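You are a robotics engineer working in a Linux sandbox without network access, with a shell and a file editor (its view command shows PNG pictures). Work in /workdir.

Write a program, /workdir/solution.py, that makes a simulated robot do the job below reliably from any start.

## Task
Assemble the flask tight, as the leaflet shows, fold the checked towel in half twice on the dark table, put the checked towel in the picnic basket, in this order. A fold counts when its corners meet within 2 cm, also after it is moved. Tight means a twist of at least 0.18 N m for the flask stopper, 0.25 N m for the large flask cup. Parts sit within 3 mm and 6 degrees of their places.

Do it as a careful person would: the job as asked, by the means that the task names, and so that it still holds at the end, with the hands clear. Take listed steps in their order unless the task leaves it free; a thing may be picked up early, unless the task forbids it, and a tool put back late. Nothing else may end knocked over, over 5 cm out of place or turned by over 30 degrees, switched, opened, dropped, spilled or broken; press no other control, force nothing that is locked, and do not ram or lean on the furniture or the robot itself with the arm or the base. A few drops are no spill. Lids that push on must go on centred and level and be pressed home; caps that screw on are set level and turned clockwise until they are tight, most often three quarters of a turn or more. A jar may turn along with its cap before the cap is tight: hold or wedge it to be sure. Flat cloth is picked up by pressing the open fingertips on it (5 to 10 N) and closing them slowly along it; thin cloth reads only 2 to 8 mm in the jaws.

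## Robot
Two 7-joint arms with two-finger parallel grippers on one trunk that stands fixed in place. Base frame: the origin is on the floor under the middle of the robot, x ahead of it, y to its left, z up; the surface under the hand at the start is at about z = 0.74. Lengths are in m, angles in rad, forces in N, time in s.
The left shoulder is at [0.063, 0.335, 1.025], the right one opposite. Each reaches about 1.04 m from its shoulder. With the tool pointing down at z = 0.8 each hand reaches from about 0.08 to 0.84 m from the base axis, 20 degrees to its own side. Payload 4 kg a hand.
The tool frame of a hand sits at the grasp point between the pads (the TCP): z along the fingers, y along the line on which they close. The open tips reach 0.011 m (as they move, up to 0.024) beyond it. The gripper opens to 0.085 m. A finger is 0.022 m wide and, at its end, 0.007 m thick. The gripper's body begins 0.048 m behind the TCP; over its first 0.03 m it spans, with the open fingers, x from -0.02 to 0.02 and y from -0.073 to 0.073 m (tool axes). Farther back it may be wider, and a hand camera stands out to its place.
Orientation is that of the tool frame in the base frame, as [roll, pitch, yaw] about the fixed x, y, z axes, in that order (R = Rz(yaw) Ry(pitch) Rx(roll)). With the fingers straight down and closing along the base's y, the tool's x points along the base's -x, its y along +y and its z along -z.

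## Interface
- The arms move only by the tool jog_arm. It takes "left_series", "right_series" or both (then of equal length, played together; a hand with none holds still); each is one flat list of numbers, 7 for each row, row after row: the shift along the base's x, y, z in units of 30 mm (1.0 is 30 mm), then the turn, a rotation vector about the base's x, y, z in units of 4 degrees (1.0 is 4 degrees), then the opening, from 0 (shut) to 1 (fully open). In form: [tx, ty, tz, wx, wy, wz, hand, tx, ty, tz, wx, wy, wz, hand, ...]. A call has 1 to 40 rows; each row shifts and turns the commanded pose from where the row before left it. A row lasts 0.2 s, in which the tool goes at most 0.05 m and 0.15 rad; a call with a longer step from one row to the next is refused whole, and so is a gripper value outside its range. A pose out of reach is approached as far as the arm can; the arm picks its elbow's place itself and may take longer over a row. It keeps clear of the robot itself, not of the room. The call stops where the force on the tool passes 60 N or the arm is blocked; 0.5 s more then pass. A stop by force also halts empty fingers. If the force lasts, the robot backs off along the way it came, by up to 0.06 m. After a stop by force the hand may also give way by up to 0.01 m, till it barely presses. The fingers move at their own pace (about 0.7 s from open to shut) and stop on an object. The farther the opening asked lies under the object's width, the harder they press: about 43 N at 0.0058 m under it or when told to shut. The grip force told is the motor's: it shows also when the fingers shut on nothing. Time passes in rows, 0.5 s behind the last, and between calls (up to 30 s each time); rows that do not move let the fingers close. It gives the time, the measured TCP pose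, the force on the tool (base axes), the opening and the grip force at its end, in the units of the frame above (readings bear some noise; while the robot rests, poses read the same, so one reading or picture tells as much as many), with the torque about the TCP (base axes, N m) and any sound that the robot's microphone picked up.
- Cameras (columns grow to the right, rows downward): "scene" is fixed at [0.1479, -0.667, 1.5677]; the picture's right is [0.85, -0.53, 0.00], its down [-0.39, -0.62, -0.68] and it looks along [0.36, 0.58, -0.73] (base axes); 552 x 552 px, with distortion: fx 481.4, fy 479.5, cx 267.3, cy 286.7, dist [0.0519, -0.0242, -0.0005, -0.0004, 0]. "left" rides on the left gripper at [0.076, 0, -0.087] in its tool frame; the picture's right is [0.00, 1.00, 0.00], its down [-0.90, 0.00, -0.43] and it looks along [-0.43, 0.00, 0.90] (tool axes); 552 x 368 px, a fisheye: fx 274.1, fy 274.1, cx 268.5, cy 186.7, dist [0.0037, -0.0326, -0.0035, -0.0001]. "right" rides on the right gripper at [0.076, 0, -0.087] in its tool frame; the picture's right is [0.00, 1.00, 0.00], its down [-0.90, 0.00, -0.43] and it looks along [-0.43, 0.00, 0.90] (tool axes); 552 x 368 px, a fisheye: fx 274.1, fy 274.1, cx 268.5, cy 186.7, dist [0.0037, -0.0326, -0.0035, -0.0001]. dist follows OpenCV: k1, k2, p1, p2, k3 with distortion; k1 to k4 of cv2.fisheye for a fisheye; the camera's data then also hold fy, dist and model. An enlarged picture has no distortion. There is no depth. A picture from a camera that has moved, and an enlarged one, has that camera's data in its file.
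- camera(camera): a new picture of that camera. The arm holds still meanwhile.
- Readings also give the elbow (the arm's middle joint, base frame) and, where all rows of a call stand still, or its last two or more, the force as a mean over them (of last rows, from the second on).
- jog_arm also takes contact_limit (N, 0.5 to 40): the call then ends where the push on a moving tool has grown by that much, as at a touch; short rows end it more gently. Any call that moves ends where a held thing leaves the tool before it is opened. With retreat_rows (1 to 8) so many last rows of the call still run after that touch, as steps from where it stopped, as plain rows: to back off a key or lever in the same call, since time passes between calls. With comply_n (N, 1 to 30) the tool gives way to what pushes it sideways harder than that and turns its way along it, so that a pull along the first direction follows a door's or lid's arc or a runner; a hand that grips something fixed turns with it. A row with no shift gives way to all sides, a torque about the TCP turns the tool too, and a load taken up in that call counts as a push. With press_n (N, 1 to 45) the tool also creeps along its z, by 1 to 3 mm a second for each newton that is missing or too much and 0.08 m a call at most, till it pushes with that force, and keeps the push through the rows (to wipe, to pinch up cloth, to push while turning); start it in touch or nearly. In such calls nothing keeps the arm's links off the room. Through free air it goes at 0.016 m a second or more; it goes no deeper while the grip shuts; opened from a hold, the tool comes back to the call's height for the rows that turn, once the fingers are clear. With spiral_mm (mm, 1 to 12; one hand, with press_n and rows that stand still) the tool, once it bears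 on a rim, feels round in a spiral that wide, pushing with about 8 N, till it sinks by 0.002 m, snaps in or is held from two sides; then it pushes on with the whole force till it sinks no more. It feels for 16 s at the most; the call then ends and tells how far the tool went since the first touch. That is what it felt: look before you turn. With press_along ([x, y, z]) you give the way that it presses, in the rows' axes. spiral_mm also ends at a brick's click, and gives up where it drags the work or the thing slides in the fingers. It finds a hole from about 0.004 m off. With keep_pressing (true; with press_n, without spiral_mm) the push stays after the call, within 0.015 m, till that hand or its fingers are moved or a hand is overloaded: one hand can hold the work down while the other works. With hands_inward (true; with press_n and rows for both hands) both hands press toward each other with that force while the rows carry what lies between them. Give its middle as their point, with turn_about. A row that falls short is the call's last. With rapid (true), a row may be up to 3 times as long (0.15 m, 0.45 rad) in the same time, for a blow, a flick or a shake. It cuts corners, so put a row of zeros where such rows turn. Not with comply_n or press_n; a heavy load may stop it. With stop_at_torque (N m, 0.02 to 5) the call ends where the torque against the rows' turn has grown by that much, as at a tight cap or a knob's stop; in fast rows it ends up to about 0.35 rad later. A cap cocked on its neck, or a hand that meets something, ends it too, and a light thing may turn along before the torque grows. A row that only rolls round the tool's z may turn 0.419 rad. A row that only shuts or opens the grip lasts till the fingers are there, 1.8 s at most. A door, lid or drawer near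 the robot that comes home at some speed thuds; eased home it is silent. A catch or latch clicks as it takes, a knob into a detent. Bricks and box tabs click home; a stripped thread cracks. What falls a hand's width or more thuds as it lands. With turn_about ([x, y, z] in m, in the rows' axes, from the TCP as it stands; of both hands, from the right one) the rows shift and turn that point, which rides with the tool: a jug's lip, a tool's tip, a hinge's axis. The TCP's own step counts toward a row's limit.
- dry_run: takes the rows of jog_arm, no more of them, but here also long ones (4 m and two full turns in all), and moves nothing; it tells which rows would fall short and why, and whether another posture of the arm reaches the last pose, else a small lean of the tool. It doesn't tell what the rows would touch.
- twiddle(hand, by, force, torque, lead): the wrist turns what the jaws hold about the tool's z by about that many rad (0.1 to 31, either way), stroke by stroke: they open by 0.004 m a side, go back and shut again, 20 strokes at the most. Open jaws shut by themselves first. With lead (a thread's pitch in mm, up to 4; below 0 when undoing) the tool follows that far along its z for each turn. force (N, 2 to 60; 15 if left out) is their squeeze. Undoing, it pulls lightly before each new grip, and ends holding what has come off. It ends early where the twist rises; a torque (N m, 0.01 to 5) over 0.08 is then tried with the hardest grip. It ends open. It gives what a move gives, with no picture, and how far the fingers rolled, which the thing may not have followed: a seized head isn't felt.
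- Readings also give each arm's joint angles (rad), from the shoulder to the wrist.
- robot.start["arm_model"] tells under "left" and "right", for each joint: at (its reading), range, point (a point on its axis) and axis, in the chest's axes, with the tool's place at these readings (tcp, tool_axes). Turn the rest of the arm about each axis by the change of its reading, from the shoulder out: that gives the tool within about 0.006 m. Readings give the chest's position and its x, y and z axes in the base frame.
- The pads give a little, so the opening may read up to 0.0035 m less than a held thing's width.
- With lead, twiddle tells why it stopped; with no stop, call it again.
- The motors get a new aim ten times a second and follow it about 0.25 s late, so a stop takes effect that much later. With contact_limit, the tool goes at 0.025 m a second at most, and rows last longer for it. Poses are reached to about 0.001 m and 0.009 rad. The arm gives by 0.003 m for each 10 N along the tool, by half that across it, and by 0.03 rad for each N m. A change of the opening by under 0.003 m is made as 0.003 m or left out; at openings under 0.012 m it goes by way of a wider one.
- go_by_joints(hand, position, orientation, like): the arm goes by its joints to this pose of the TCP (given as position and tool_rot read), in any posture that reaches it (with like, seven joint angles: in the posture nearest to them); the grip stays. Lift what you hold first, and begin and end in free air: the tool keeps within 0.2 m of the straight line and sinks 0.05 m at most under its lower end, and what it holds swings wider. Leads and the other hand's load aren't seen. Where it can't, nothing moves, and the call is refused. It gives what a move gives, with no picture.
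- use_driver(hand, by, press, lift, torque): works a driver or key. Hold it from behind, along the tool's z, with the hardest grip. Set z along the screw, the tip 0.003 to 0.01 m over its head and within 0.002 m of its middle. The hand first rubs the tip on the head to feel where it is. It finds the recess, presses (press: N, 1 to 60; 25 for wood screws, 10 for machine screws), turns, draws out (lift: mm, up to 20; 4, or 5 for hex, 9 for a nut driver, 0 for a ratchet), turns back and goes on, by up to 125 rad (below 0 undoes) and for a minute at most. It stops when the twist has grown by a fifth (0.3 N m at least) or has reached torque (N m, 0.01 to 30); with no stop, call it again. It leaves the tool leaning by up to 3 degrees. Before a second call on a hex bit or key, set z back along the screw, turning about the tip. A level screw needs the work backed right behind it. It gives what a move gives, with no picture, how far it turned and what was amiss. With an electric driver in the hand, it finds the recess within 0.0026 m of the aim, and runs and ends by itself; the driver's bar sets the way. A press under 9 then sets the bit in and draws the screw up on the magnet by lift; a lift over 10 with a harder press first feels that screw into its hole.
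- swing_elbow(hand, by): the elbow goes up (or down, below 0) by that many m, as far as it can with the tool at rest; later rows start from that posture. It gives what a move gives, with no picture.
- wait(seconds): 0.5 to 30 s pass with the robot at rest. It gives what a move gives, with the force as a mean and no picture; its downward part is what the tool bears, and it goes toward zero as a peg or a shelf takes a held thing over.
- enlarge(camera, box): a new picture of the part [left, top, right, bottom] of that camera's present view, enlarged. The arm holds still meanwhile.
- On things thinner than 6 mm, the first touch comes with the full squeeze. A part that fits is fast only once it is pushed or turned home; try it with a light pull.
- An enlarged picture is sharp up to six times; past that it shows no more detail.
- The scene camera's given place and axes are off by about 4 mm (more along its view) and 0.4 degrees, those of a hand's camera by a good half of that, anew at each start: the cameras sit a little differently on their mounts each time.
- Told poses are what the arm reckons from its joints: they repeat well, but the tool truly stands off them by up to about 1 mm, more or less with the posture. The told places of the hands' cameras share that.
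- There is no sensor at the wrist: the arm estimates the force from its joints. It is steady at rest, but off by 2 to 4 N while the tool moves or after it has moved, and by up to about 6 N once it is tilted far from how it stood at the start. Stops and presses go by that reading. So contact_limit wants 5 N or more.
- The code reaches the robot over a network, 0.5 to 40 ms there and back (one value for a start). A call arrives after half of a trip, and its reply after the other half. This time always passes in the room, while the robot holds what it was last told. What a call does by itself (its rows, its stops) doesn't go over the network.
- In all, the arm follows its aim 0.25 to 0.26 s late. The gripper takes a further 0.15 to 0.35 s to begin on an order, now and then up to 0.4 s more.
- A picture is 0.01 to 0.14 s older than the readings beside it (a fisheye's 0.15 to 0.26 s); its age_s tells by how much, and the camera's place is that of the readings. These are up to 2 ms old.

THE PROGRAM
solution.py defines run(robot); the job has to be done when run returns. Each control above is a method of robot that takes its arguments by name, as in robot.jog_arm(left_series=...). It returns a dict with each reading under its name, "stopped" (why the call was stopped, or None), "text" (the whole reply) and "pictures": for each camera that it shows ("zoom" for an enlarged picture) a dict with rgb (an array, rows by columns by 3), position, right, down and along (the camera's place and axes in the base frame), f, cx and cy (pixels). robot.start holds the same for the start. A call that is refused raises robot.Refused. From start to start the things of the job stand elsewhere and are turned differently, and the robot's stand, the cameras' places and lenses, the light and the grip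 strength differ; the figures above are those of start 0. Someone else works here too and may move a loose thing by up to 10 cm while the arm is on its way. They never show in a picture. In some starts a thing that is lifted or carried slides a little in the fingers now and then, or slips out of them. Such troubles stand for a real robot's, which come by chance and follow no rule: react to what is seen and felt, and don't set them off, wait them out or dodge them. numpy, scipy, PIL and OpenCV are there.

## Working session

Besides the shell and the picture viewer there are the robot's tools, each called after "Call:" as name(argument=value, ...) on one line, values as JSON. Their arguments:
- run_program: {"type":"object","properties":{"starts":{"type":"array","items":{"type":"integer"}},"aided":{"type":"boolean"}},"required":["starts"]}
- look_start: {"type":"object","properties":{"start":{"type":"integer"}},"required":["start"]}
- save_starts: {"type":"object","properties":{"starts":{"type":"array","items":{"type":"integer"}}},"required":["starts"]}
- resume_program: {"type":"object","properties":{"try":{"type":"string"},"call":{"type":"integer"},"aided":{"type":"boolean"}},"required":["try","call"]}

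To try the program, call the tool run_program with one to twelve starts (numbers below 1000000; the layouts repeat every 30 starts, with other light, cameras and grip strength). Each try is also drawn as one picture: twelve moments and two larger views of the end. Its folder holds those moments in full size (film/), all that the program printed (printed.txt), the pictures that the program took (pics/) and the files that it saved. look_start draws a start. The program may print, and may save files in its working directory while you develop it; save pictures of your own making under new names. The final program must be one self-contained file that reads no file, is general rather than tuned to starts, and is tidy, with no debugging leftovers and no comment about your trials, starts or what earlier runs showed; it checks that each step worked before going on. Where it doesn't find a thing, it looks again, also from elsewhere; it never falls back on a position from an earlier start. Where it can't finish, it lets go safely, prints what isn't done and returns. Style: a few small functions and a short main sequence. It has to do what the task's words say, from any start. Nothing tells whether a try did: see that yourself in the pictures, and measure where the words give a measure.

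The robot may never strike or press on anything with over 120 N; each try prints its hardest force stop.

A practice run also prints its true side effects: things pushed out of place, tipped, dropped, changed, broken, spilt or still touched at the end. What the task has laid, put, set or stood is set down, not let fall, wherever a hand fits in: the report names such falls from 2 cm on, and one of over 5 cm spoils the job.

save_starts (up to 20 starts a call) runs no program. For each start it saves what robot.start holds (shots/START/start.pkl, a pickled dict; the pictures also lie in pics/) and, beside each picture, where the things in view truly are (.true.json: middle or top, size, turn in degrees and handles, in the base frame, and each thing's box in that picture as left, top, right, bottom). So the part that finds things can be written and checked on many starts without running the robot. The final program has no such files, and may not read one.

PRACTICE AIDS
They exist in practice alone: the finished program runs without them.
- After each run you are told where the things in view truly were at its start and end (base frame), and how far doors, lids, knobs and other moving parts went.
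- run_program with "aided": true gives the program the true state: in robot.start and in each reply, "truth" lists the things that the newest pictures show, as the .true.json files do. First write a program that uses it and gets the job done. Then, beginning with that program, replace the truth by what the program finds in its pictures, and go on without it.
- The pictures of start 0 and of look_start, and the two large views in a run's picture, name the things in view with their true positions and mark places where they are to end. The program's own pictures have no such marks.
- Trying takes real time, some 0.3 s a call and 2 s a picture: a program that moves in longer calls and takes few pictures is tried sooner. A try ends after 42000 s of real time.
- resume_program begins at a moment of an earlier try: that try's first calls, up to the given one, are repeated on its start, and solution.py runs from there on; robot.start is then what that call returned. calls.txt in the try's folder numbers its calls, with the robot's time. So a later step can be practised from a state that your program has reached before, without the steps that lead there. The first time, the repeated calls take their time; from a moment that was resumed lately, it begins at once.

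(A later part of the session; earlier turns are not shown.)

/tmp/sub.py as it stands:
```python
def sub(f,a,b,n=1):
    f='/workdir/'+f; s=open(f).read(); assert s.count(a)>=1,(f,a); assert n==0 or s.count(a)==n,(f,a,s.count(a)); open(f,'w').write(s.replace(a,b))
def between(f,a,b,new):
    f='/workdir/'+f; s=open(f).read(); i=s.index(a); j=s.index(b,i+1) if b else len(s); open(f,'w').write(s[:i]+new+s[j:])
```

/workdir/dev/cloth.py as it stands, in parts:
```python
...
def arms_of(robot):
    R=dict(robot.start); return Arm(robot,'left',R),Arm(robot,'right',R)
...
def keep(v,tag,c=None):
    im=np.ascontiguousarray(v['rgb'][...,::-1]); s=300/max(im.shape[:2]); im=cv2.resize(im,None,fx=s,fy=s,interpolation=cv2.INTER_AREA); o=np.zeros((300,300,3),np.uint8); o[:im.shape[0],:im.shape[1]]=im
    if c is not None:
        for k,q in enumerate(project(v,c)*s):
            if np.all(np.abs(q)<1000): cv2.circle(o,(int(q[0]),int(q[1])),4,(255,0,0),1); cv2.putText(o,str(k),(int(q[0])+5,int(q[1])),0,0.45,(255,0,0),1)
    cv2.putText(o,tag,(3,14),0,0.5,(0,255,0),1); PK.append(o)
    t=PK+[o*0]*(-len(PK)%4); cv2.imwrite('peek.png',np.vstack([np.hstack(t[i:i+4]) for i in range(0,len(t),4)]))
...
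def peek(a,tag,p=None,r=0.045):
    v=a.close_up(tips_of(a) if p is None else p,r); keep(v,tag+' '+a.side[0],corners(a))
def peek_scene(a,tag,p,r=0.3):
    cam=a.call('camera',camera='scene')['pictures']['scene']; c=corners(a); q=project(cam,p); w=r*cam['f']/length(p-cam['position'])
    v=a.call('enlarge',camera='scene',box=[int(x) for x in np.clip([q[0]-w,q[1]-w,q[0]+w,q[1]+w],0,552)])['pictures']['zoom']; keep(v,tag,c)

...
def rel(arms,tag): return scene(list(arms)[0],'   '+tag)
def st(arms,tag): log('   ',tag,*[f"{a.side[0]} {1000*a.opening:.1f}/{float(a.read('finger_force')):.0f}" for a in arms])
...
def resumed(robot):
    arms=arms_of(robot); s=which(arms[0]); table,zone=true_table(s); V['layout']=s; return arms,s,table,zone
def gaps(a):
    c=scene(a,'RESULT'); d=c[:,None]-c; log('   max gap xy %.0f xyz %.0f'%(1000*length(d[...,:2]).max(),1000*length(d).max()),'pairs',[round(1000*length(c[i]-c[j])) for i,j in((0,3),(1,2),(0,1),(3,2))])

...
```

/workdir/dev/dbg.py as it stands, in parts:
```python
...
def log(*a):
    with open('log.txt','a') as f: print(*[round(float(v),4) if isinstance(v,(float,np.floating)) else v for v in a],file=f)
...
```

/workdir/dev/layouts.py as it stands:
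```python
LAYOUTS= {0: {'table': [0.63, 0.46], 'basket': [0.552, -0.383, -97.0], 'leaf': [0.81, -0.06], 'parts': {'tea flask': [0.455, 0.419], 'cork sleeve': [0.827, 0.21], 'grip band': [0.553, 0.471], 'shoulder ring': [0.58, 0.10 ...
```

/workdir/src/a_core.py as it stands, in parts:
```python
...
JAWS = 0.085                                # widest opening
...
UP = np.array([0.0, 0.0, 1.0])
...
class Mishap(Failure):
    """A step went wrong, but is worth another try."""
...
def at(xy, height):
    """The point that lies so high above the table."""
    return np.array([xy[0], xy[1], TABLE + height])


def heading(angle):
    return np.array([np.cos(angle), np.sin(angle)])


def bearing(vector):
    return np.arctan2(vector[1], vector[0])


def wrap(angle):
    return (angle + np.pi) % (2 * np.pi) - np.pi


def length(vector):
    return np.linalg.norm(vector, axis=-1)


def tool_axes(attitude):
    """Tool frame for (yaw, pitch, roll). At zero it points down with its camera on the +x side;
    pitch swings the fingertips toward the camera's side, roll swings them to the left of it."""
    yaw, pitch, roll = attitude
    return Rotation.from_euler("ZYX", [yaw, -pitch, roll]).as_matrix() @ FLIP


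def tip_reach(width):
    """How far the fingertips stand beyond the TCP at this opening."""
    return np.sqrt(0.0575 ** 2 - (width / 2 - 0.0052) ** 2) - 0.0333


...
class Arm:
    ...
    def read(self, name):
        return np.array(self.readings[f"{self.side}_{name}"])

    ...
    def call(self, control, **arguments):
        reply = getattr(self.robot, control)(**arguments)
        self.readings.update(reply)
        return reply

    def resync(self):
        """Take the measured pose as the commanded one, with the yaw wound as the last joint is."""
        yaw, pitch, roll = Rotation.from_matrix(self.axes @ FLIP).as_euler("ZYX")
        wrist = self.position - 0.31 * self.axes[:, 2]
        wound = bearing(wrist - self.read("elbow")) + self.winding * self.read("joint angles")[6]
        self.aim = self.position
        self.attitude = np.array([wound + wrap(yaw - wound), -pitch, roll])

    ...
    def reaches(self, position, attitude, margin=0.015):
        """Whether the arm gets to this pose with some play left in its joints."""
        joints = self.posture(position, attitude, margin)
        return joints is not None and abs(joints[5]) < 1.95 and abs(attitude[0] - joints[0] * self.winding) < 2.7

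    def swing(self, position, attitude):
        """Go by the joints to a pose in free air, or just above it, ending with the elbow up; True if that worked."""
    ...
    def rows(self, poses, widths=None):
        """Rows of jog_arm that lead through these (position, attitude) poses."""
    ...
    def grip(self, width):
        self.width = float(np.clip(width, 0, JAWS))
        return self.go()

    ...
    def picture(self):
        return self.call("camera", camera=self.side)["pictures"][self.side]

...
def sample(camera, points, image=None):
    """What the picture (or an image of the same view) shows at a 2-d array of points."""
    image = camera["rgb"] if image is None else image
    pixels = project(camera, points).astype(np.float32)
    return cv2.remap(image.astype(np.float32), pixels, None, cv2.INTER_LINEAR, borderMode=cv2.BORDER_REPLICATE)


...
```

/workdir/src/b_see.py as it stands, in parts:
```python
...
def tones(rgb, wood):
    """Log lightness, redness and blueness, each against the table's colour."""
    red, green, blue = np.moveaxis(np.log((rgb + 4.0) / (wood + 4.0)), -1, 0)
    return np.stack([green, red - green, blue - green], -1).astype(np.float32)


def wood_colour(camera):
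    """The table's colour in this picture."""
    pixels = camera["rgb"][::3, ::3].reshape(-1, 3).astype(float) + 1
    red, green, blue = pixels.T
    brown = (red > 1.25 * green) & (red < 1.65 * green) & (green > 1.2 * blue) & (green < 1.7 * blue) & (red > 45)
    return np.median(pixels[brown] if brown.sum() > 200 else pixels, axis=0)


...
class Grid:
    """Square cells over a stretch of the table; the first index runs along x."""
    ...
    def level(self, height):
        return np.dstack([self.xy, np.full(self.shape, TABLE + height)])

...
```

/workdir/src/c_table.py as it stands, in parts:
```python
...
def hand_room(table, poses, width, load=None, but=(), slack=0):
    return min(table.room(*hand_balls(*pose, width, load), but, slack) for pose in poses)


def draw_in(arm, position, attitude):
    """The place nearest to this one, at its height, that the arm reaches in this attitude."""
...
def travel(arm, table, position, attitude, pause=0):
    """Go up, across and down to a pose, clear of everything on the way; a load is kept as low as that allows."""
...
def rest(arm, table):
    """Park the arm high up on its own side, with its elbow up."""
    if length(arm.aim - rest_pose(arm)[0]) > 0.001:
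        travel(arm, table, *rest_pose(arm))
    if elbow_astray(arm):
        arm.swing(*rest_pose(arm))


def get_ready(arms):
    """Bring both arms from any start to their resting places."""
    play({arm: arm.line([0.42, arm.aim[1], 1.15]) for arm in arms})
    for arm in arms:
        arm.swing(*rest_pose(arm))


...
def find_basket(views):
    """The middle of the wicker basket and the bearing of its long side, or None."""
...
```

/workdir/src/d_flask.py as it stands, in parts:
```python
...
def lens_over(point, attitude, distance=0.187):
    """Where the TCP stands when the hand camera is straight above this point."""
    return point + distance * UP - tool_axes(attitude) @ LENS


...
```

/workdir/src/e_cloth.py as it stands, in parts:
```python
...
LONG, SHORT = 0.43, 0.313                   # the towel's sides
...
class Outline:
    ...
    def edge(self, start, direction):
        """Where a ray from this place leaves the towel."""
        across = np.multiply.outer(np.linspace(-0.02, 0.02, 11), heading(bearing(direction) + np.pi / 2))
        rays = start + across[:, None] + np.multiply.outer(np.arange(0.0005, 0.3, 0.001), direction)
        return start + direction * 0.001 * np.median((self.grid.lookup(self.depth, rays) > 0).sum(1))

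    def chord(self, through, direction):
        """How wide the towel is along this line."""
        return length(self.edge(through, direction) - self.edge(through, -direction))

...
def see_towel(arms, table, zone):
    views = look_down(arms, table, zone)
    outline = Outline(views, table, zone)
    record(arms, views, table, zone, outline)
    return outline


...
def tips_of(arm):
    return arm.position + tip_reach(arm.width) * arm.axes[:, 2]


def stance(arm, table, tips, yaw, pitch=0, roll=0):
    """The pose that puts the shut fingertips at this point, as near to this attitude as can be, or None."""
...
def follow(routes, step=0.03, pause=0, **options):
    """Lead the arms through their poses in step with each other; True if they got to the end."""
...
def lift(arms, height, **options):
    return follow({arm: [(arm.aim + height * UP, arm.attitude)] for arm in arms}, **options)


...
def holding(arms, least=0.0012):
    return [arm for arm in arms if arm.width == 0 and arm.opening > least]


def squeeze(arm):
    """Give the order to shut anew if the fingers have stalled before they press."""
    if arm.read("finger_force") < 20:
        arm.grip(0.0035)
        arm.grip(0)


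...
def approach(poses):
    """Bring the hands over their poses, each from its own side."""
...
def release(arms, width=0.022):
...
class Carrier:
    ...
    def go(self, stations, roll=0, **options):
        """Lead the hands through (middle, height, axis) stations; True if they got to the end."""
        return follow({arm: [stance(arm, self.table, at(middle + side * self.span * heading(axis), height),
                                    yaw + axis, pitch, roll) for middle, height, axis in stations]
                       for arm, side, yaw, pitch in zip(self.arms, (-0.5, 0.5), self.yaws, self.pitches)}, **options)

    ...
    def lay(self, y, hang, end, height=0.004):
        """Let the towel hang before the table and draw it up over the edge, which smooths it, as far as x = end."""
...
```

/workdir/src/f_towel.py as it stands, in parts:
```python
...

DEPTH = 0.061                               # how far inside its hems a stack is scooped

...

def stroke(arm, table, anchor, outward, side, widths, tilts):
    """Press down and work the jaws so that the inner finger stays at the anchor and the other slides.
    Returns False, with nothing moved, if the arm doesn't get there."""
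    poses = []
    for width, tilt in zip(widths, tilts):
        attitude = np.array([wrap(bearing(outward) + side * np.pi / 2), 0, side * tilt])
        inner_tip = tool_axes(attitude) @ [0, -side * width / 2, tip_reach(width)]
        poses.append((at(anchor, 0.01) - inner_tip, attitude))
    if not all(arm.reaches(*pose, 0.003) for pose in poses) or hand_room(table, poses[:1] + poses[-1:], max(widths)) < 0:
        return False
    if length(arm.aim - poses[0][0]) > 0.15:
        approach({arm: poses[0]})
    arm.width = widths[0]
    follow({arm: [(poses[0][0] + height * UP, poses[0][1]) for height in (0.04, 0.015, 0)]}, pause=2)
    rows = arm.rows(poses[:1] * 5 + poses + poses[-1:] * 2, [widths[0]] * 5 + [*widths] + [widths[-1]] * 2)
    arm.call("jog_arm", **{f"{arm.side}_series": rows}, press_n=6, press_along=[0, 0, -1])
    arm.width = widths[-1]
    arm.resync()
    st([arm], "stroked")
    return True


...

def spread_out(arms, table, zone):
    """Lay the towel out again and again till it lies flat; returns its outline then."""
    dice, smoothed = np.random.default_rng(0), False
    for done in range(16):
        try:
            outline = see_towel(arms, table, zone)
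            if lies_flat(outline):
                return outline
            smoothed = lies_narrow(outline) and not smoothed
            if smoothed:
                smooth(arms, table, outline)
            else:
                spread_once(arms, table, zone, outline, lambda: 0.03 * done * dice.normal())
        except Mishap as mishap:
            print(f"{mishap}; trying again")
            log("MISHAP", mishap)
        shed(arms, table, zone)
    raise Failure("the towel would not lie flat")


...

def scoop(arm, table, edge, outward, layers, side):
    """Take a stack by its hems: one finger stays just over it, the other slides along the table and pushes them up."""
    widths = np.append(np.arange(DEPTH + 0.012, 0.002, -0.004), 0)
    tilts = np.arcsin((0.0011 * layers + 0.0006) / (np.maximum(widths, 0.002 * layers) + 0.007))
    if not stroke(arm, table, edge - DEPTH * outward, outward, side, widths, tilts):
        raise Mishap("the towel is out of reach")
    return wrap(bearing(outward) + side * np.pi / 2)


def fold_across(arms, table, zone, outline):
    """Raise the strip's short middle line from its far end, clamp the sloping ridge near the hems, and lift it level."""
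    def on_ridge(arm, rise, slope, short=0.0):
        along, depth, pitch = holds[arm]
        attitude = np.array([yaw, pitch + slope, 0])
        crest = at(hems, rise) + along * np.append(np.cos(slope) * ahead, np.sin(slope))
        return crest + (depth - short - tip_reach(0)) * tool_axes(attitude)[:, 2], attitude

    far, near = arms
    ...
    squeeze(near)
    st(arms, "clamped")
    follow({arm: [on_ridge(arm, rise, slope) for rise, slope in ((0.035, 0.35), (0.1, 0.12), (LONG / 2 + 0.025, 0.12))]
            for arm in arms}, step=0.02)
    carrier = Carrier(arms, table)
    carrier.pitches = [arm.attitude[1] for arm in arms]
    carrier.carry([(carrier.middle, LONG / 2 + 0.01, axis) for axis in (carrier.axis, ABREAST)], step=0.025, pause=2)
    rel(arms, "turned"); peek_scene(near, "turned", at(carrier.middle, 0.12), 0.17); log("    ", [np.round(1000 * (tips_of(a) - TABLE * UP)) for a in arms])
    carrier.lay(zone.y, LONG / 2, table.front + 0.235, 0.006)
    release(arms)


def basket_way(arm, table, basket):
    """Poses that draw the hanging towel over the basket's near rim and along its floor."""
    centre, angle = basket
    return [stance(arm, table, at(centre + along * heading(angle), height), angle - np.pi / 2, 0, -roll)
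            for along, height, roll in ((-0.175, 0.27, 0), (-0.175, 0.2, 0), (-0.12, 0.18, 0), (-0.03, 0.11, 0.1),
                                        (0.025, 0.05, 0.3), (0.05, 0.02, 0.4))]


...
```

```bash
cd /workdir && for s in 40 41 42 43 44 45 46 47 48 49 50 53; do echo -n "$s: "; grep -E "^layout" runs/069_start$s/log.txt | cut -c1-90 | tr '\n' ' '; grep -E "max gap|FAILED" runs/069_start$s/log.txt | awk '{printf "%s ", ($1=="max")?$6:$0}'; grep stroked runs/069_start$s/log.txt | tail -1; echo; done | grep -v '^$'; python3 - <<'E'
exec(open('dev/layouts.py').read())
for s,Y in LAYOUTS.items():
    cx,cy=Y['table']; b=Y['basket']
    print(s,'front %.2f cy %.2f'%(cx-0.26,cy),'basket',[round(v,2) for v in b],'leaf',[round(v,2) for v in Y['leaf']],'zy %.2f'%min(max(0,b[1]+0.385),cy+0.11-0.3) )
E
grep -h "^zone" runs/058_*/log.txt | cut -c1-80
```

```text
40: layout 10 [0.58, 0.61] Zone(far=0.6315, y=0.14400000000000002) FAILED the towel would not lie flat 
41: layout 11 [0.58, 0.41] Zone(far=0.6869999999999999, y=0.0) FAILED the towel would not lie flat     stroked r 85.1/0
42: layout 12 [0.53, 0.46] Zone(far=0.6285, y=0.0030000000000000027) 436 16 207 221     stroked r 10.9/32
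43: layout 13 [0.63, 0.56] Zone(far=0.7015, y=0.10399999999999998) 437 14 25 17     stroked r 12.8/20
44: layout 14 [0.58, 0.51] Zone(far=0.6869999999999999, y=0.01200000000000001) 438 13 34 30     stroked r 10.4/38
45: layout 15 [0.63, 0.36] Zone(far=0.7205, y=0.0) 436 13 217 228     stroked r 8.2/9
46: layout 16 [0.53, 0.36] Zone(far=0.637, y=0.0) 438 11 102 116     stroked r 10.9/21
47: layout 17 [0.53, 0.36] Zone(far=0.637, y=0.0) 439 26 31 28     stroked r 7.7/12
48: layout 18 [0.58, 0.31] Zone(far=0.6705, y=0.0) 441 25 212 226     stroked r 8.4/10
49: layout 19 [0.53, 0.36] Zone(far=0.5895, y=0.0) 441 53 325 322     stroked r 12.4/26
50: layout 20 [0.58, 0.41] Zone(far=0.6869999999999999, y=0.0) 441 26 27 21     stroked r 8.8/12
53: layout 23 [0.58, 0.41] Zone(far=0.6705, y=0.0) 437 23 34 21     stroked r 8.5/32
0 front 0.37 cy 0.46 basket [0.55, -0.38, -97.0] leaf [0.81, -0.06] zy 0.00
1 front 0.27 cy 0.16 basket [0.5, -0.69, -90.0] leaf [0.71, -0.35] zy -0.03
2 front 0.32 cy 0.41 basket [0.51, -0.43, -93.0] leaf [0.76, -0.14] zy 0.00
3 front 0.27 cy 0.46 basket [0.47, -0.34, -86.0] leaf [0.71, -0.07] zy 0.04
4 front 0.32 cy 0.41 basket [0.5, -0.41, -81.0] leaf [0.76, -0.12] zy 0.00
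5 front 0.32 cy 0.51 basket [0.58, -0.36, -95.0] leaf [0.77, 0.01] zy 0.03
6 front 0.32 cy 0.41 basket [0.59, -0.45, -95.0] leaf [0.73, -0.09] zy 0.00
7 front 0.37 cy 0.46 basket [0.55, -0.37, -86.0] leaf [0.81, -0.06] zy 0.02
8 front 0.32 cy 0.51 basket [0.5, -0.31, -87.0] leaf [0.76, -0.01] zy 0.07
9 front 0.32 cy 0.41 basket [0.56, -0.42, -90.0] leaf [0.76, -0.08] zy 0.00
10 front 0.32 cy 0.61 basket [0.61, -0.24, -87.0] leaf [0.7, 0.1] zy 0.14
11 front 0.32 cy 0.41 basket [0.55, -0.46, -95.0] leaf [0.77, -0.11] zy 0.00
12 front 0.27 cy 0.46 basket [0.49, -0.38, -83.0] leaf [0.7, 0.0] zy 0.00
13 front 0.37 cy 0.56 basket [0.66, -0.28, -84.0] leaf [0.77, 0.12] zy 0.10
14 front 0.32 cy 0.51 basket [0.5, -0.37, -88.0] leaf [0.76, -0.01] zy 0.01
15 front 0.37 cy 0.36 basket [0.57, -0.5, -91.0] leaf [0.79, -0.15] zy 0.00
16 front 0.27 cy 0.36 basket [0.44, -0.48, -92.0] leaf [0.71, -0.17] zy 0.00
17 front 0.27 cy 0.36 basket [0.44, -0.49, -86.0] leaf [0.71, -0.16] zy 0.00
18 front 0.32 cy 0.31 basket [0.54, -0.53, -80.0] leaf [0.74, -0.17] zy 0.00
19 front 0.27 cy 0.36 basket [0.54, -0.42, -86.0] leaf [0.66, -0.06] zy 0.00
20 front 0.32 cy 0.41 basket [0.51, -0.45, -92.0] leaf [0.76, -0.12] zy 0.00
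21 front 0.32 cy 0.01 basket [0.53, -0.86, -90.0] leaf [0.76, -0.51] zy -0.18
22 front 0.42 cy 0.31 basket [0.59, -0.45, -95.0] leaf [0.86, -0.21] zy 0.00
23 front 0.32 cy 0.41 basket [0.61, -0.45, -89.0] leaf [0.74, -0.07] zy 0.00
24 front 0.32 cy 0.41 basket [0.51, -0.43, -93.0] leaf [0.76, -0.13] zy 0.00
25 front 0.27 cy 0.36 basket [0.51, -0.49, -91.0] leaf [0.71, -0.17] zy 0.00
26 front 0.27 cy 0.36 basket [0.44, -0.52, -92.0] leaf [0.71, -0.14] zy 0.00
27 front 0.37 cy 0.46 basket [0.55, -0.41, -96.0] leaf [0.76, -0.06] zy 0.00
28 front 0.32 cy 0.31 basket [0.54, -0.54, -100.0] leaf [0.76, -0.21] zy 0.00
29 front 0.22 cy 0.21 basket [0.43, -0.6, -90.0] leaf [0.66, -0.32] zy 0.00
zone Zone(far=np.float64(0.7360000000000005), y=np.float64(0.005098580767897987)
zone Zone(far=np.float64(0.6360000000000005), y=np.float64(-0.13000000000002715)
zone Zone(far=np.float64(0.6870000000000002), y=0) 0.32 0.84 (array([ 0.5509, -0
zone Zone(far=np.float64(0.6960000000000005), y=np.float64(0.10475874130352947))
zone Zone(far=np.float64(0.6920000000000002), y=np.float64(0.01375293418973772))
zone Zone(far=np.float64(0.6890000000000002), y=np.float64(-0.06726114735869182)
zone Zone(far=np.float64(0.6860000000000005), y=np.float64(-0.1750000000000262))
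zone Zone(far=np.float64(0.6660000000000005), y=0) 0.322 0.84 (array([ 0.6073, -
zone Zone(far=np.float64(0.6410000000000005), y=0) 0.278 0.79 (array([ 0.51  , -
zone Zone(far=np.float64(0.7350000000000002), y=np.float64(0.01748382616993155))
```

```bash
cd /workdir && cat dev/x24.py; ls runs/064*; head -30 runs/064*/log.txt | cut -c1-260; cat dev/sub.py; cat mk.sh
```

```text
def finger_pose(tip, attitude, width, side):
    return tip - tool_axes(attitude) @ [0, side * width / 2, tip_reach(width)], np.array(attitude, float)
def run(robot):
    arms=L,R=arms_of(robot); get_ready(arms)
    R.width=0.04; R.swing(np.array([0.3,0.05,0.9]),np.array([np.pi/2,0,-0.5])); R.go(pause=3)
    first=True
    for turn in (0,-0.6,-1.2):
      for roll in (0.4,0.6,0.8,1.0):
        out=[]
        for x in (0.21,0.26,0.31):
            low=None
            for h in (-0.03,-0.015,0,0.015,0.03):
                p=finger_pose(at((x,0.02),h),[np.pi/2+turn,0,-roll],0.04,-1)
                r=robot.dry_run(right_series=R.rows([p]))
                if first: log(r['text'][:400]); first=False
                if 'short' not in r['text'] and 'meet' not in r['text']: low=h; break
                last=r['text']
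            out.append(low)
        log(turn,roll,out)
    log(last[:400])
calls.txt
film
film.png
log.txt
pics
printed.txt
solution.py
every row is in reach
0 0.4 [-0.03, -0.03, -0.03]
0 0.6 [-0.015, -0.03, -0.03]
0 0.8 [None, -0.015, -0.03]
0 1.0 [None, None, -0.03]
-0.6 0.4 [-0.03, -0.03, -0.03]
-0.6 0.6 [-0.015, -0.03, -0.03]
-0.6 0.8 [0, -0.03, -0.03]
-0.6 1.0 [0.015, -0.015, -0.03]
-1.2 0.4 [-0.03, -0.03, -0.03]
-1.2 0.6 [-0.03, -0.03, -0.03]
-1.2 0.8 [-0.03, -0.03, -0.03]
-1.2 1.0 [None, -0.03, -0.03]
right hand would fall short: row 1 (row 1: the arm would meet the other arm; short by 0.03 m and 0.279 rad; no clear posture reaches the last pose from here; it does with the tool turned by [0.244, 0.087, 0.0] rad about the base axes)
def sub(f,a,b,n=1):
    f='/workdir/'+f; s=open(f).read(); assert s.count(a)>=1,(f,a); assert n==0 or s.count(a)==n,(f,a,s.count(a)); open(f,'w').write(s.replace(a,b))
def between(f,a,b,new):
    f='/workdir/'+f; s=open(f).read(); i=s.index(a); j=s.index(b,i+1) if b else len(s); open(f,'w').write(s[:i]+new+s[j:])
#!/bin/sh
cat src/*.py dev/dbg.py "$@" > solution.py && python3 -m py_compile solution.py
```

```bash
cd /workdir && cat > dev/x29.py <<'E'
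def finger_pose(tip, attitude, width, side):
    return tip - tool_axes(attitude) @ [0, side * width / 2, tip_reach(width)], np.array(attitude, float)
def run(robot):
    arms=L,R=arms_of(robot); get_ready(arms)
    R.width=JAWS; R.swing(np.array([0.3,0.0,0.9]),np.array([np.pi/2,0,-0.5])); R.go(pause=3)
    for front in (0.22,0.27,0.32):
      for turn in (0,-0.3):
       for roll in (0.5,0.6,0.7):
        out=[]
        for y,lean in ((0.1,0),(0.0,0),(-0.05,0),(-0.09,0),(-0.09,0.2),(-0.13,0.35)):
            att=[np.pi/2+turn,-lean,-roll]; low=0.008-JAWS*np.sin(roll); low=max(low,-0.036)
            way=[finger_pose(at((front-o,y),h),att,JAWS,-1) for o,h in ((0.045,0.1),(0.042,0.0),(0.033,low+0.004),(0.006,low),(0.01,-0.01),(0.008,0.003))]+[finger_pose(at((front-0.008,y),0.004),att,0.004,-1)]
            r=robot.dry_run(right_series=R.rows(way,[JAWS]*6+[0]))
            t=r['text']; import re
            out.append(('ok' if 'every row' in t else ' '.join(re.findall(r'short: (.*?) \(',t)+re.findall(r'short by (\S+)',t)+re.findall(r'\(row \d+: (.*?);',t))[:44].replace('the arm would ',''))+('' if all(R.reaches(*p,0.003) for p in way) else '*'))
        log(front,turn,roll,out)
E
./mk.sh dev/layouts.py dev/cloth.py dev/x29.py; rm -f log.txt
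```

```text
(no output)
```

Call:
run_program(starts=[44], aided=true)

```text
start 44: the program ran to its end; ended at 24 s after 115 calls; force stops 0; side effects: none; picture: runs/072_start44/film.png
truly, at the start (base frame, m): tea flask middle [0.593, 0.175, 0.821], turned -14.0 degrees; cork sleeve middle [0.474, 0.526, 0.77], turned -84.0 degrees; grip band middle [0.498, 0.15, 0.749], turned -60.0 degrees; shoulder ring middle [0.421, 0.246, 0.745], turned -30.0 degrees; leaf infuser middle [0.582, 0.416, 0.765], turned 172.0 degrees; stopper seal middle [0.395, 0.48, 0.746], turned 55.0 degrees; small flask cup middle [0.667, 0.425, 0.764], turned -128.0 degrees; flask stopper middle [0.615, 0.553, 0.751], turned -94.0 degrees; large flask cup middle [0.526, 0.335, 0.771], turned -72.0 degrees; checked towel middle [0.529, -0.058, 0.763], its own corners [[0.532, -0.036, 0.741], [0.606, -0.103, 0.781], [0.504, -0.086, 0.81], [0.49, 0.063, 0.741]], 26% lying open; dark table top [0.58, 0.51, 0.74], turned -90.0 degrees; picnic basket top [0.499, -0.373, 0.745], turned -88.0 degrees; flask leaflet middle [0.766, -0.007, 0.883], turned -90.0 degrees; picnic basket middle [0.499, -0.373, 0.767], turned -88.0 degrees
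truly, at the end (base frame, m): tea flask middle [0.593, 0.175, 0.821], turned -14.0 degrees; cork sleeve middle [0.474, 0.526, 0.77], turned -84.0 degrees; grip band middle [0.498, 0.15, 0.749], turned -60.0 degrees; shoulder ring middle [0.421, 0.246, 0.745], turned -30.0 degrees; leaf infuser middle [0.582, 0.416, 0.765], turned 172.0 degrees; stopper seal middle [0.395, 0.48, 0.746], turned 55.0 degrees; small flask cup middle [0.667, 0.425, 0.764], turned -128.0 degrees; flask stopper middle [0.615, 0.553, 0.751], turned -94.0 degrees; large flask cup middle [0.526, 0.335, 0.771], turned -72.0 degrees; checked towel middle [0.529, -0.058, 0.763], its own corners [[0.532, -0.036, 0.741], [0.606, -0.103, 0.781], [0.504, -0.086, 0.81], [0.49, 0.063, 0.741]], 26% lying open; dark table top [0.58, 0.51, 0.74], turned -90.0 degrees; picnic basket top [0.499, -0.373, 0.745], turned -88.0 degrees; yellow vented lid middle [0.415, 0.69, 0.75], turned -90.0 degrees; red airlock middle [0.63, 0.643, 0.778], turned -90.0 degrees; airlock bell middle [0.51, 0.7, 0.755], turned -90.0 degrees; picnic basket middle [0.499, -0.373, 0.767], turned -88.0 degrees
```

```bash
cd /workdir && cat runs/072_start44/log.txt | cut -c1-250
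```

```text
0.22 0 0.5 ['row 3, 4, 7 0.032 meet the rob', 'row 3, 4, 7 0.032 meet the rob', 'row 3, 4, 7 0.032 meet the rob', 'row 3, 4, 7 0.032 meet the rob*', 'row 3, 4, 7 0.033 meet the rob', 'row 2, 3, 4, 7 0.004 meet the ']
0.22 0 0.6 ['row 3, 4, 7 0.036 meet the rob', 'row 2, 3, 4, 7 0.011 meet the ', 'row 2, 3, 4, 7 0.007 meet the ', 'row 2, 3, 4, 7 0.004 meet the *', 'row 2, 3, 4, 7 0.006 meet the ', 'row 2, 3, 4, 7 0.006 meet the ']
0.22 0 0.7 ['row 2, 3, 4, 7 0.006 meet the ', 'row 1, 2, 3, 4, 7 0.012 meet t', 'row 2, 3, 4, 5, 6, 7 0.022 mee', 'row 2, 3, 4, 5, 6, 7 0.021 mee*', 'row 2, 3, 4, 7 0.008 meet the ', 'row 2, 3, 4, 5, 7 0.007 meet t']
0.22 -0.3 0.5 ['row 3, 4, 7 0.033 meet the rob', 'row 3, 4, 7 0.033 meet the rob', 'row 3, 4, 7 0.033 meet the rob', 'row 3, 4, 7 0.033 meet the rob', 'row 3, 4, 7 0.032 meet the rob', 'row 3, 4, 7 0.032 meet the rob']
0.22 -0.3 0.6 ['row 2, 3, 4, 7 0.004 meet the ', 'row 2, 3, 4, 7 0.021 meet the ', 'row 2, 3, 4, 7 0.008 meet the ', 'row 2, 3, 4, 7 0.01 meet the r', 'row 3, 4, 7 0.036 meet the rob', 'row 2, 3, 4, 7 0.004 meet the ']
0.22 -0.3 0.7 ['row 2, 3, 4, 7 0.006 meet the ', 'row 2, 3, 4, 7 0.006 meet the ', 'row 1, 2, 3, 4, 7 0.014 meet t', 'row 2, 3, 4, 7 0.011 meet the ', 'row 2, 3, 4, 7 0.006 meet the ', 'row 2, 3, 4, 5, 7 0.008 meet t']
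0.27 0 0.5 ['ok', 'ok', 'ok', 'ok*', 'ok', 'ok']
0.27 0 0.6 ['ok', 'ok', 'ok', 'ok*', 'ok', 'ok']
0.27 0 0.7 ['ok', 'ok', 'ok', 'ok*', 'ok', 'ok']
0.27 -0.3 0.5 ['ok', 'ok', 'ok', 'ok', 'ok', 'ok']
0.27 -0.3 0.6 ['ok', 'ok', 'ok', 'ok', 'ok', 'ok']
0.27 -0.3 0.7 ['ok', 'ok', 'ok', 'ok', 'ok', 'ok']
0.32 0 0.5 ['ok', 'ok', 'ok', 'ok', 'ok', 'ok']
0.32 0 0.6 ['ok', 'ok', 'ok', 'ok', 'ok', 'ok']
0.32 0 0.7 ['ok', 'ok', 'ok', 'ok*', 'ok', 'ok']
0.32 -0.3 0.5 ['ok', 'ok', 'ok', 'ok', 'ok', 'ok']
0.32 -0.3 0.6 ['ok', 'ok', 'ok', 'ok', 'ok', 'ok']
0.32 -0.3 0.7 ['ok', 'ok', 'ok', 'ok', 'ok', 'ok']
```

```bash
cd /workdir && cp src/f_towel.py dev/old_f_069.py && cp src/e_cloth.py dev/old_e_069.py && python3 - <<'E'
exec(open('/workdir/dev/sub.py').read())
F='src/f_towel.py'
between(F,'def scoop(','def fold_across(','')
sub(F,'DEPTH = 0.061                               # how far inside its hems a stack is scooped','OVERHANG = 0.028                            # how far the folded towel is pushed out over the table\'s edge')
between(F,'def stroke(','def spread_out(','''def finger_pose(tip, attitude, width, side):
    """The pose that puts the left (1) or the right (-1) fingertip at this point."""
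    return tip - tool_axes(attitude) @ [0, side * width / 2, tip_reach(width)], np.array(attitude, float)


def stroke(arm, table, anchor, outward):
    """Press down and open the jaws so that one finger stays at the anchor and the other wipes outward."""
    widths, attitude = np.linspace(0.013, JAWS, 13), [wrap(bearing(outward) + arm.winding * np.pi / 2), 0, 0]
    poses = [finger_pose(at(anchor, 0.01), attitude, width, -arm.winding) for width in widths]
    if not all(arm.reaches(*pose, 0.003) for pose in poses) or hand_room(table, poses[::12], JAWS) < 0:
        return
    if length(arm.aim - poses[0][0]) > 0.15:
        approach({arm: poses[0]})
    arm.width = widths[0]
    follow({arm: [(poses[0][0] + height * UP, poses[0][1]) for height in (0.04, 0.015, 0)]}, pause=2)
    rows = arm.rows(poses[:1] * 5 + poses + poses[-1:] * 2, [widths[0]] * 5 + [*widths, JAWS, JAWS])
    arm.call("jog_arm", **{f"{arm.side}_series": rows}, press_n=6, press_along=[0, 0, -1])
    arm.width = JAWS
    arm.resync()
    lift([arm], 0.04)


def smooth(arms, table, outline):
    """Stroke both ends of the towel outward, which opens out a hem that is turned over on top."""
    for arm, outward in zip(arms, (outline.left, -outline.left)):
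        hem = outline.edge(outline.centre + 0.13 * outward, -outline.ahead)
        for inner in (hem + depth * outline.ahead for depth in (0.19, 0.11, 0.025)):
            stroke(arm, table, outline.edge(inner, outward) - (LONG - outline.chord(inner, outward) + 0.028) * outward, outward)


''')
between(F,'def basket_way(',None,'''def drift(before, after, wood, xy, most):
    """How far the checks round this place have moved toward the robot between two pictures from one place."""
    points = Grid(xy - [most + 0.03, 0.038], xy + [0.03, 0.038], 0.001).level(0.006)
    first, second = (tones(sample(view, points), wood)[..., 1] for view in (before, after))
    _, match, _, (column, row) = cv2.minMaxLoc(cv2.matchTemplate(second, first[-55:-5, 8:-8], cv2.TM_CCOEFF_NORMED))
    log("    drift", match, row - len(first) + 55, column - 8)
    if match < 0.5:
        raise Mishap("the towel went out of sight")
    return 0.001 * np.array([row - len(first) + 55, column - 8])


def push_out(arms, table, outline):
    """Push the folded towel by its fold till its hems overhang the table's edge; returns the middle of the hems."""
    def behind(xy, height):
        return at(xy, height) - tip_reach(JAWS) * tool_axes(leaning)[:, 2], leaning

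    pusher, watcher = arms
    hems, fold = (outline.edge(outline.centre, way * outline.ahead) for way in (-1, 1))
    leaning, looking = np.array([bearing(outline.ahead), 0.5, 0]), np.array([0, 0.3, 0])
    watcher.go(draw_in(watcher, lens_over(at((table.front + 0.12, hems[1] - 0.26), 0), looking, 0.36), looking), looking)
    if not follow({pusher: [behind(fold + out * outline.ahead, height)
                            for out, height in ((0.022, 0.08), (0.022, 0.02), (0.022, 0.007), (0.008, 0.007))]}, pause=2):
        raise Mishap("the hand did not get behind the towel")
    before = watcher.picture()
    for _ in range(8):
        step = min(hems[0] - table.front + OVERHANG, 0.028)
        if step < 0.002:
            follow({pusher: [(pusher.aim + shift, leaning) for shift in ([0.015, 0, 0.003], [0.015, 0, 0.12])]})
            return hems
        pusher.go(pusher.aim - [step, 0, 0], step=0.008, pause=3)
        after = watcher.picture()
        hems, before = hems + drift(before, after, wood_colour(after), hems + [0.062, -0.025], step), after
        rel(arms, "pushed %.0f" % (1000 * (hems[0] - table.front)))
    raise Mishap("the towel did not slide")


def clamp_hems(arm, table, y):
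    """Get one finger under the overhanging hems, raise them and shut the jaws on all layers."""
    def lower_tip(out, height, width=JAWS):
        return finger_pose(at((table.front - out, y), height), attitude, width, -1)

    for lean in (0, 0.15, 0.3, 0.45):
        attitude = np.array([np.pi / 2, -lean, -0.7])
        way = [lower_tip(*place) for place in ((0.045, 0.1), (0.042, 0), (0.034, -0.032), (0.006, -0.036),
                                               (0.006, -0.025), (0.01, -0.01), (0.008, 0.003))]
        if all(arm.reaches(*pose, 0.005) for pose in way):
            break
    travel(arm, table, *way[0])
    if not follow({arm: way[1:]}, step=0.011):
        raise Mishap("the finger did not get under the towel")
    peek(arm, "under", at((table.front, y), 0), 0.06)
    widths = [*np.arange(0.075, 0, -0.01), 0, 0]
    poses = [lower_tip(0.008, 0.004, max(width, 0.004)) for width in widths]
    arm.call("jog_arm", **{f"{arm.side}_series": arm.rows(poses, widths)})
    arm.aim = poses[-1][0]
    arm.grip(0)
    squeeze(arm)
    st([arm], "clamped"); peek(arm, "clamped", r=0.06)


def lay_in_basket(arm, table, basket):
    """Lift the clamped towel, draw it over the basket's near rim and along its floor."""
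    def along_basket(stations):
        centre, angle = basket
        return [stance(arm, table, at(centre + along * heading(angle), height), angle - np.pi / 2, lean, -roll)
                for along, height, roll in stations]

    def carry(route, **options):
        if not follow({arm: route}, **options) or not holding([arm], 0.003):
            raise Mishap("the towel did not follow the hand")

    tips, (yaw, lean, roll) = tips_of(arm)[:2], arm.attitude
    carry([stance(arm, table, at(tips + [back, 0], height), yaw, lean, share * roll)
           for back, height, share in ((0.005, 0.04, 0.9), (0.05, 0.14, 0.4), (0.11, 0.22, 0), (0.11, 0.28, 0))], pause=2)
    rel([arm], "lifted"); peek_scene(arm, "lifted", tips_of(arm) - 0.1 * UP, 0.17)
    carry(along_basket([(-0.185, 0.28, 0)]), pause=3)
    view = arm.picture(); pickle.dump((view, basket), open("basket.pkl", "wb")); keep(view, "basket")
    basket = find_basket([view]) or basket
    carry(along_basket([(-0.185, 0.28, 0), (-0.185, 0.22, 0)]), pause=2)
    carry(along_basket([(-0.13, 0.19, 0), (-0.035, 0.12, 0.1), (0.02, 0.06, 0.3), (0.055, 0.02, 0.45)]), step=0.02)
    gaps(arm); peek_scene(arm, "laid", at(basket[0], 0), 0.2)
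    release([arm], 0.03)


def pack(arms, table, outline, basket):
    """Take the folded towel by all its layers and lay it in the basket."""
    left, right = arms
    hems = push_out(arms, table, outline)
    rest(left, table)
    clamp_hems(right, table, hems[1])
    lay_in_basket(right, table, basket)
''')
sub(F,'carrier.lay(zone.y, LONG / 2, table.front + 0.235, 0.006)','carrier.lay(np.clip(0.05, zone.y, zone.y + 0.1), LONG / 2, table.front + 0.225, 0.006)')
E
cat > dev/x30.py <<'E'
def run(robot):
    arms,s,table,zone=resumed(robot); L,R=arms; b=LAYOUTS[s]['basket']; gaps(L)
    o=see_towel(arms,table,zone)
    try:
        pack(arms,table,o,(np.array(b[:2]),np.radians(b[2]+90)))
    except Failure as f: log('FAILED',f); return
    R.go(at(np.array(b[:2])+[-0.05,0.0],0.25),(0,0.2,0),pause=2); peek(R,'end',at(b[:2],0.01),0.16); gaps(L)
E
./mk.sh dev/layouts.py dev/cloth.py dev/x30.py
```

```text
(no output)
```

Call:
resume_program(try="069_start44", call=214, aided=true)

```text
start 44: the program ran to its end; ended at 483 s after 53 calls; force stops 0; side effects: none; picture: runs/073_start44/film.png
truly, at the start (base frame, m): tea flask middle [0.593, 0.175, 0.821], turned -14.0 degrees; cork sleeve middle [0.474, 0.526, 0.77], turned -84.0 degrees; grip band middle [0.498, 0.15, 0.749], turned -60.0 degrees; shoulder ring middle [0.421, 0.246, 0.745], turned -30.0 degrees; leaf infuser middle [0.582, 0.416, 0.765], turned 172.0 degrees; stopper seal middle [0.395, 0.48, 0.746], turned 55.0 degrees; small flask cup middle [0.667, 0.425, 0.764], turned -128.0 degrees; flask stopper middle [0.615, 0.553, 0.751], turned -94.0 degrees; large flask cup middle [0.526, 0.335, 0.771], turned -72.0 degrees; checked towel middle [0.529, -0.058,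 0.763], its own corners [[0.532, -0.036, 0.741], [0.606, -0.103, 0.781], [0.504, -0.086, 0.81], [0.49, 0.063, 0.741]], 26% lying open; dark table top [0.58, 0.51, 0.74], turned -90.0 degrees; picnic basket top [0.499, -0.373, 0.745], turned -88.0 degrees; flask leaflet middle [0.766, -0.007, 0.883], turned -90.0 degrees; picnic basket middle [0.499, -0.373, 0.767], turned -88.0 degrees
truly, at the end (base frame, m): tea flask middle [0.789, 0.591, 0.821], turned 4.0 degrees; cork sleeve middle [0.474, 0.526, 0.77], turned -84.0 degrees; grip band middle [0.79, 0.38, 0.749], turned 35.0 degrees; shoulder ring middle [0.791, 0.449, 0.745], turned 64.0 degrees; leaf infuser middle [0.582, 0.416, 0.765], turned 172.0 degrees; stopper seal middle [0.395, 0.48, 0.746], turned 55.0 degrees; small flask cup middle [0.667, 0.425, 0.764], turned -128.0 degrees; flask stopper middle [0.615, 0.553, 0.751], turned -94.0 degrees; large flask cup middle [0.79, 0.52, 0.771], turned 18.0 degrees; checked towel middle [0.473, -0.378, 0.749], its own corners [[0.569, -0.292, 0.761], [0.563, -0.297, 0.746], [0.571, -0.297, 0.746], [0.574, -0.299, 0.747]], 26% lying open; dark table top [0.58, 0.51, 0.74], turned -90.0 degrees; picnic basket top [0.499, -0.373, 0.745], turned -88.0 degrees; picnic basket middle [0.499, -0.373, 0.767], turned -88.0 degrees; yellow vented lid middle [0.415, 0.69, 0.75], turned -90.0 degrees; red airlock middle [0.63, 0.643, 0.778], turned -90.0 degrees; airlock bell middle [0.51, 0.7, 0.755], turned -90.0 degrees
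```

```bash
cd /workdir && cat runs/073_start44/log.txt | cut -c1-200
```

```text
RESULT t 411.0 real 3 [[386,-118,11],[394,-118,1],[390,-117,2],[382,-115,2]] open 0.26 
   max gap xy 12 xyz 13 pairs [10, 4, 13, 8]
SIGHT 0 size [220. 159.] area 0.251 miss [3, 5] t 415.7 real 10 [[386,-118,11],[394,-118,1],[390,-117,2],[382,-115,2]] open 0.26 
    drift 0.9966 -16 1
   pushed 36 t 423.7 real 34 [[370,-118,11],[379,-118,1],[374,-117,2],[367,-115,2]] open 0.25 
    drift 0.9959 -28 0
   pushed 8 t 425.7 real 47 [[342,-117,11],[350,-117,1],[346,-116,2],[339,-114,2]] open 0.25 
    drift 0.9936 -29 0
   pushed -21 t 427.7 real 60 [[312,-118,11],[321,-118,1],[317,-117,2],[310,-115,2]] open 0.25 
    drift 0.9953 -7 0
   pushed -28 t 429.1 real 69 [[306,-118,10],[315,-118,0],[311,-117,1],[303,-115,0]] open 0.25 
    clamped r 4.5/41
   lifted t 463.9 real 196 [[433,-118,295],[408,-115,280],[409,-113,289],[409,-109,296]] open 0.07 
basket [ 0.5085 -0.373   0.    ] [ 0.4963 -0.3738  0.0197] [0.1494 0.1953 0.0241 0.1673]
RESULT t 475.9 real 273 [[569,-296,21],[564,-300,9],[570,-300,16],[573,-303,18]] open 0.24 
   max gap xy 9 xyz 14 pairs [9, 9, 14, 5]
RESULT t 482.9 real 293 [[569,-292,21],[563,-297,6],[571,-297,6],[574,-299,7]] open 0.26 
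   max gap xy 11 xyz 17 pairs [16, 8, 17, 4]
```

View /workdir/runs/073_start44/peek.png

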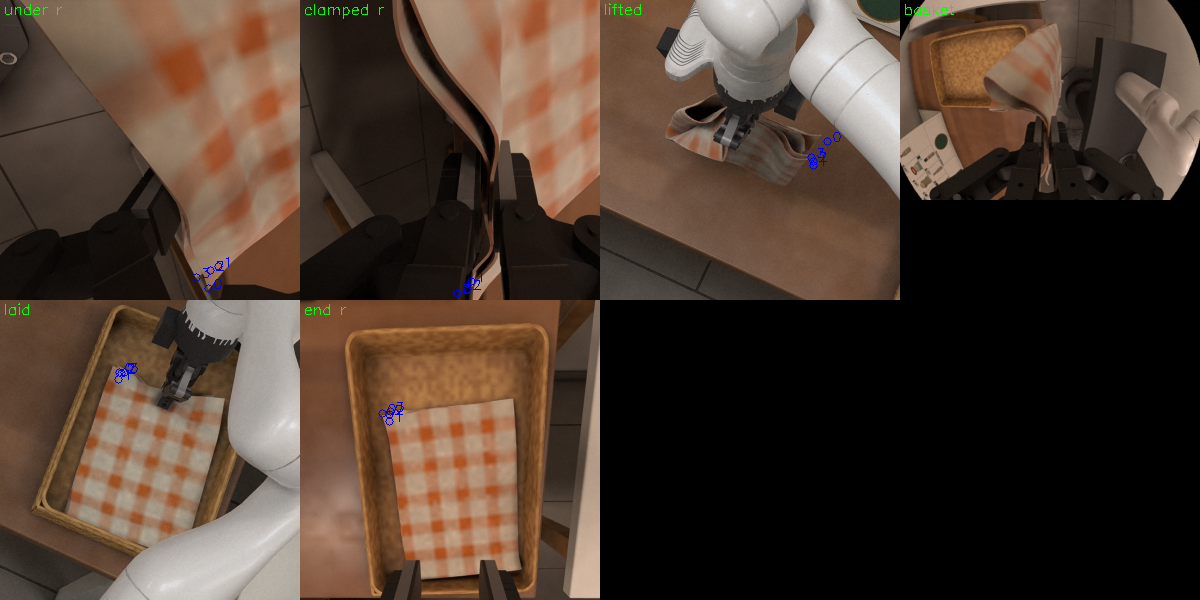

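```bash
cd /workdir && python3 - <<'E'
exec(open('/workdir/dev/sub.py').read())
F='src/f_towel.py'
sub(F,'OVERHANG = 0.028  ','OVERHANG = 0.03   ')
sub(F,'(-0.035, 0.12, 0.1), (0.02, 0.06, 0.3), (0.055, 0.02, 0.45)','(-0.03, 0.12, 0.1), (0.03, 0.06, 0.25), (0.072, 0.022, 0.35)')
import re,glob
for s in (40,41,42,43,44,45,46,47,48,49,50,53):
    out=[]
    for l in open(f'runs/069_start{s}/log.txt'):
        if l.startswith('SIGHT'): out.append('|%s a%s'%(l.split()[1],re.search(r'area (\S+)',l)[1][:4]))
        elif 'taut' in l: out.append('T'+l.split()[1][2:])
        elif 'MISHAP' in l: out.append('M')
        elif 'stroked' in l and out[-1]!='S': out.append('S')
        elif l.startswith('RESULT'): break
    print(s,' '.join(out))
E
cat dev/sheet.py
```

```text
40 |0 a0.22 T383 |1 a0.42 M |2 a0.40 T294 |3 a0.35 T253 |4 a0.58 T236 |5 a0.56 T253 |6 a0.67 T438 |7 a0.56 T251 |8 a0.66 T258 |9 a0.67 T259 |10 a0.70 T265 |11 a0.68 T270 |12 a0.68 T441 |13 a0.49 T202 |14 a0.58 T466 |15 a0.41 T372
41 |0 a0.25 T209 |1 a0.31 T231 |2 a0.29 T391 |3 a0.49 T309 |4 a0.77 S |5 a0.80 T376 |6 a0.91 S |7 a0.90 T375 |8 a0.93 S |9 a0.93 T368 |10 a0.91 S |11 a0.90 T376 |12 a0.92 S |13 a0.93 T373 |14 a0.89 S |15 a0.89 T373
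42 |0 a0.25 T354 |1 a0.46 T262 |2 a0.66 T337 |3 a0.82 S |4 a0.83 T337 |5 a0.76 S |6 a0.83 T393 |7 a0.93 S |8 a0.96 |9 a0.50
43 |0 a0.26 T298 |1 a0.65 T405 |2 a0.86 |3 a0.49
44 |0 a0.27 T250 |1 a0.64 T372 |2 a0.87 S |3 a0.86 T406 |4 a0.99 |5 a0.50
45 |0 a0.27 T479 |1 a0.56 T203 |2 a0.77 T176 |3 a0.71 T252 |4 a0.76 T264 M |5 a0.29 T464 |6 a0.53 T188 |7 a0.77 T264 |8 a0.74 T268 |9 a0.79 T349 |10 a0.99 |11 a0.50
46 |0 a0.27 T505 |1 a0.55 M |2 a0.55 T363 |3 a0.86 T398 |4 a0.89 |5 a0.49
47 |0 a0.27 T491 |1 a0.60 T353 |2 a0.77 T380 |3 a0.95 |4 a0.49
48 |0 a0.25 T409 |1 a0.41 T296 |2 a0.43 T204 |3 a0.63 T180 |4 a0.55 T234 |5 a0.67 T456 |6 a0.54 T351 |7 a0.84 S |8 a0.84 T408 |9 a0.99 T397 |10 a0.99 |11 a0.49
49 |0 a0.23 T376 |1 a0.44 T315 |2 a0.67 T404 |3 a0.90 |4 a0.51
50 |0 a0.26 T413 |1 a0.58 M |2 a0.59 T296 |3 a0.79 S |4 a0.80 T384 |5 a1.00 T406 |6 a0.91 T387 |7 a0.99 |8 a0.50
53 |0 a0.25 T405 |1 a0.55 T295 |2 a0.77 T399 |3 a0.89 |4 a0.49
import sys,cv2,numpy as np,glob
# usage: sheet.py RUN start:sights ...   e.g. 058 0:3,4,10
ims=[]
for a in sys.argv[2:]:
    s,ks=a.split(':')
    for k in ks.split(','):
        im=cv2.imread(glob.glob(f'/workdir/runs/{sys.argv[1]}*_start{s}/sight{k}.png')[0]); o=np.zeros((220,300,3),np.uint8); o[:im.shape[0],:im.shape[1]]=im; cv2.putText(o,f'{s}:{k}',(2,12),0,0.45,(255,255,0),1); ims.append(o)
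ims+=[ims[0]*0]*(-len(ims)%4)
cv2.imwrite('/tmp/m.png',np.vstack([np.hstack(ims[i:i+4]) for i in range(0,len(ims),4)]))
```

```bash
cd /workdir && python3 dev/sheet.py 069 40:3,4,5,6,8,9,10,11 45:1,2,3,4,7,8,9,10 48:3,4,5,7
```

```text
(no output)
```

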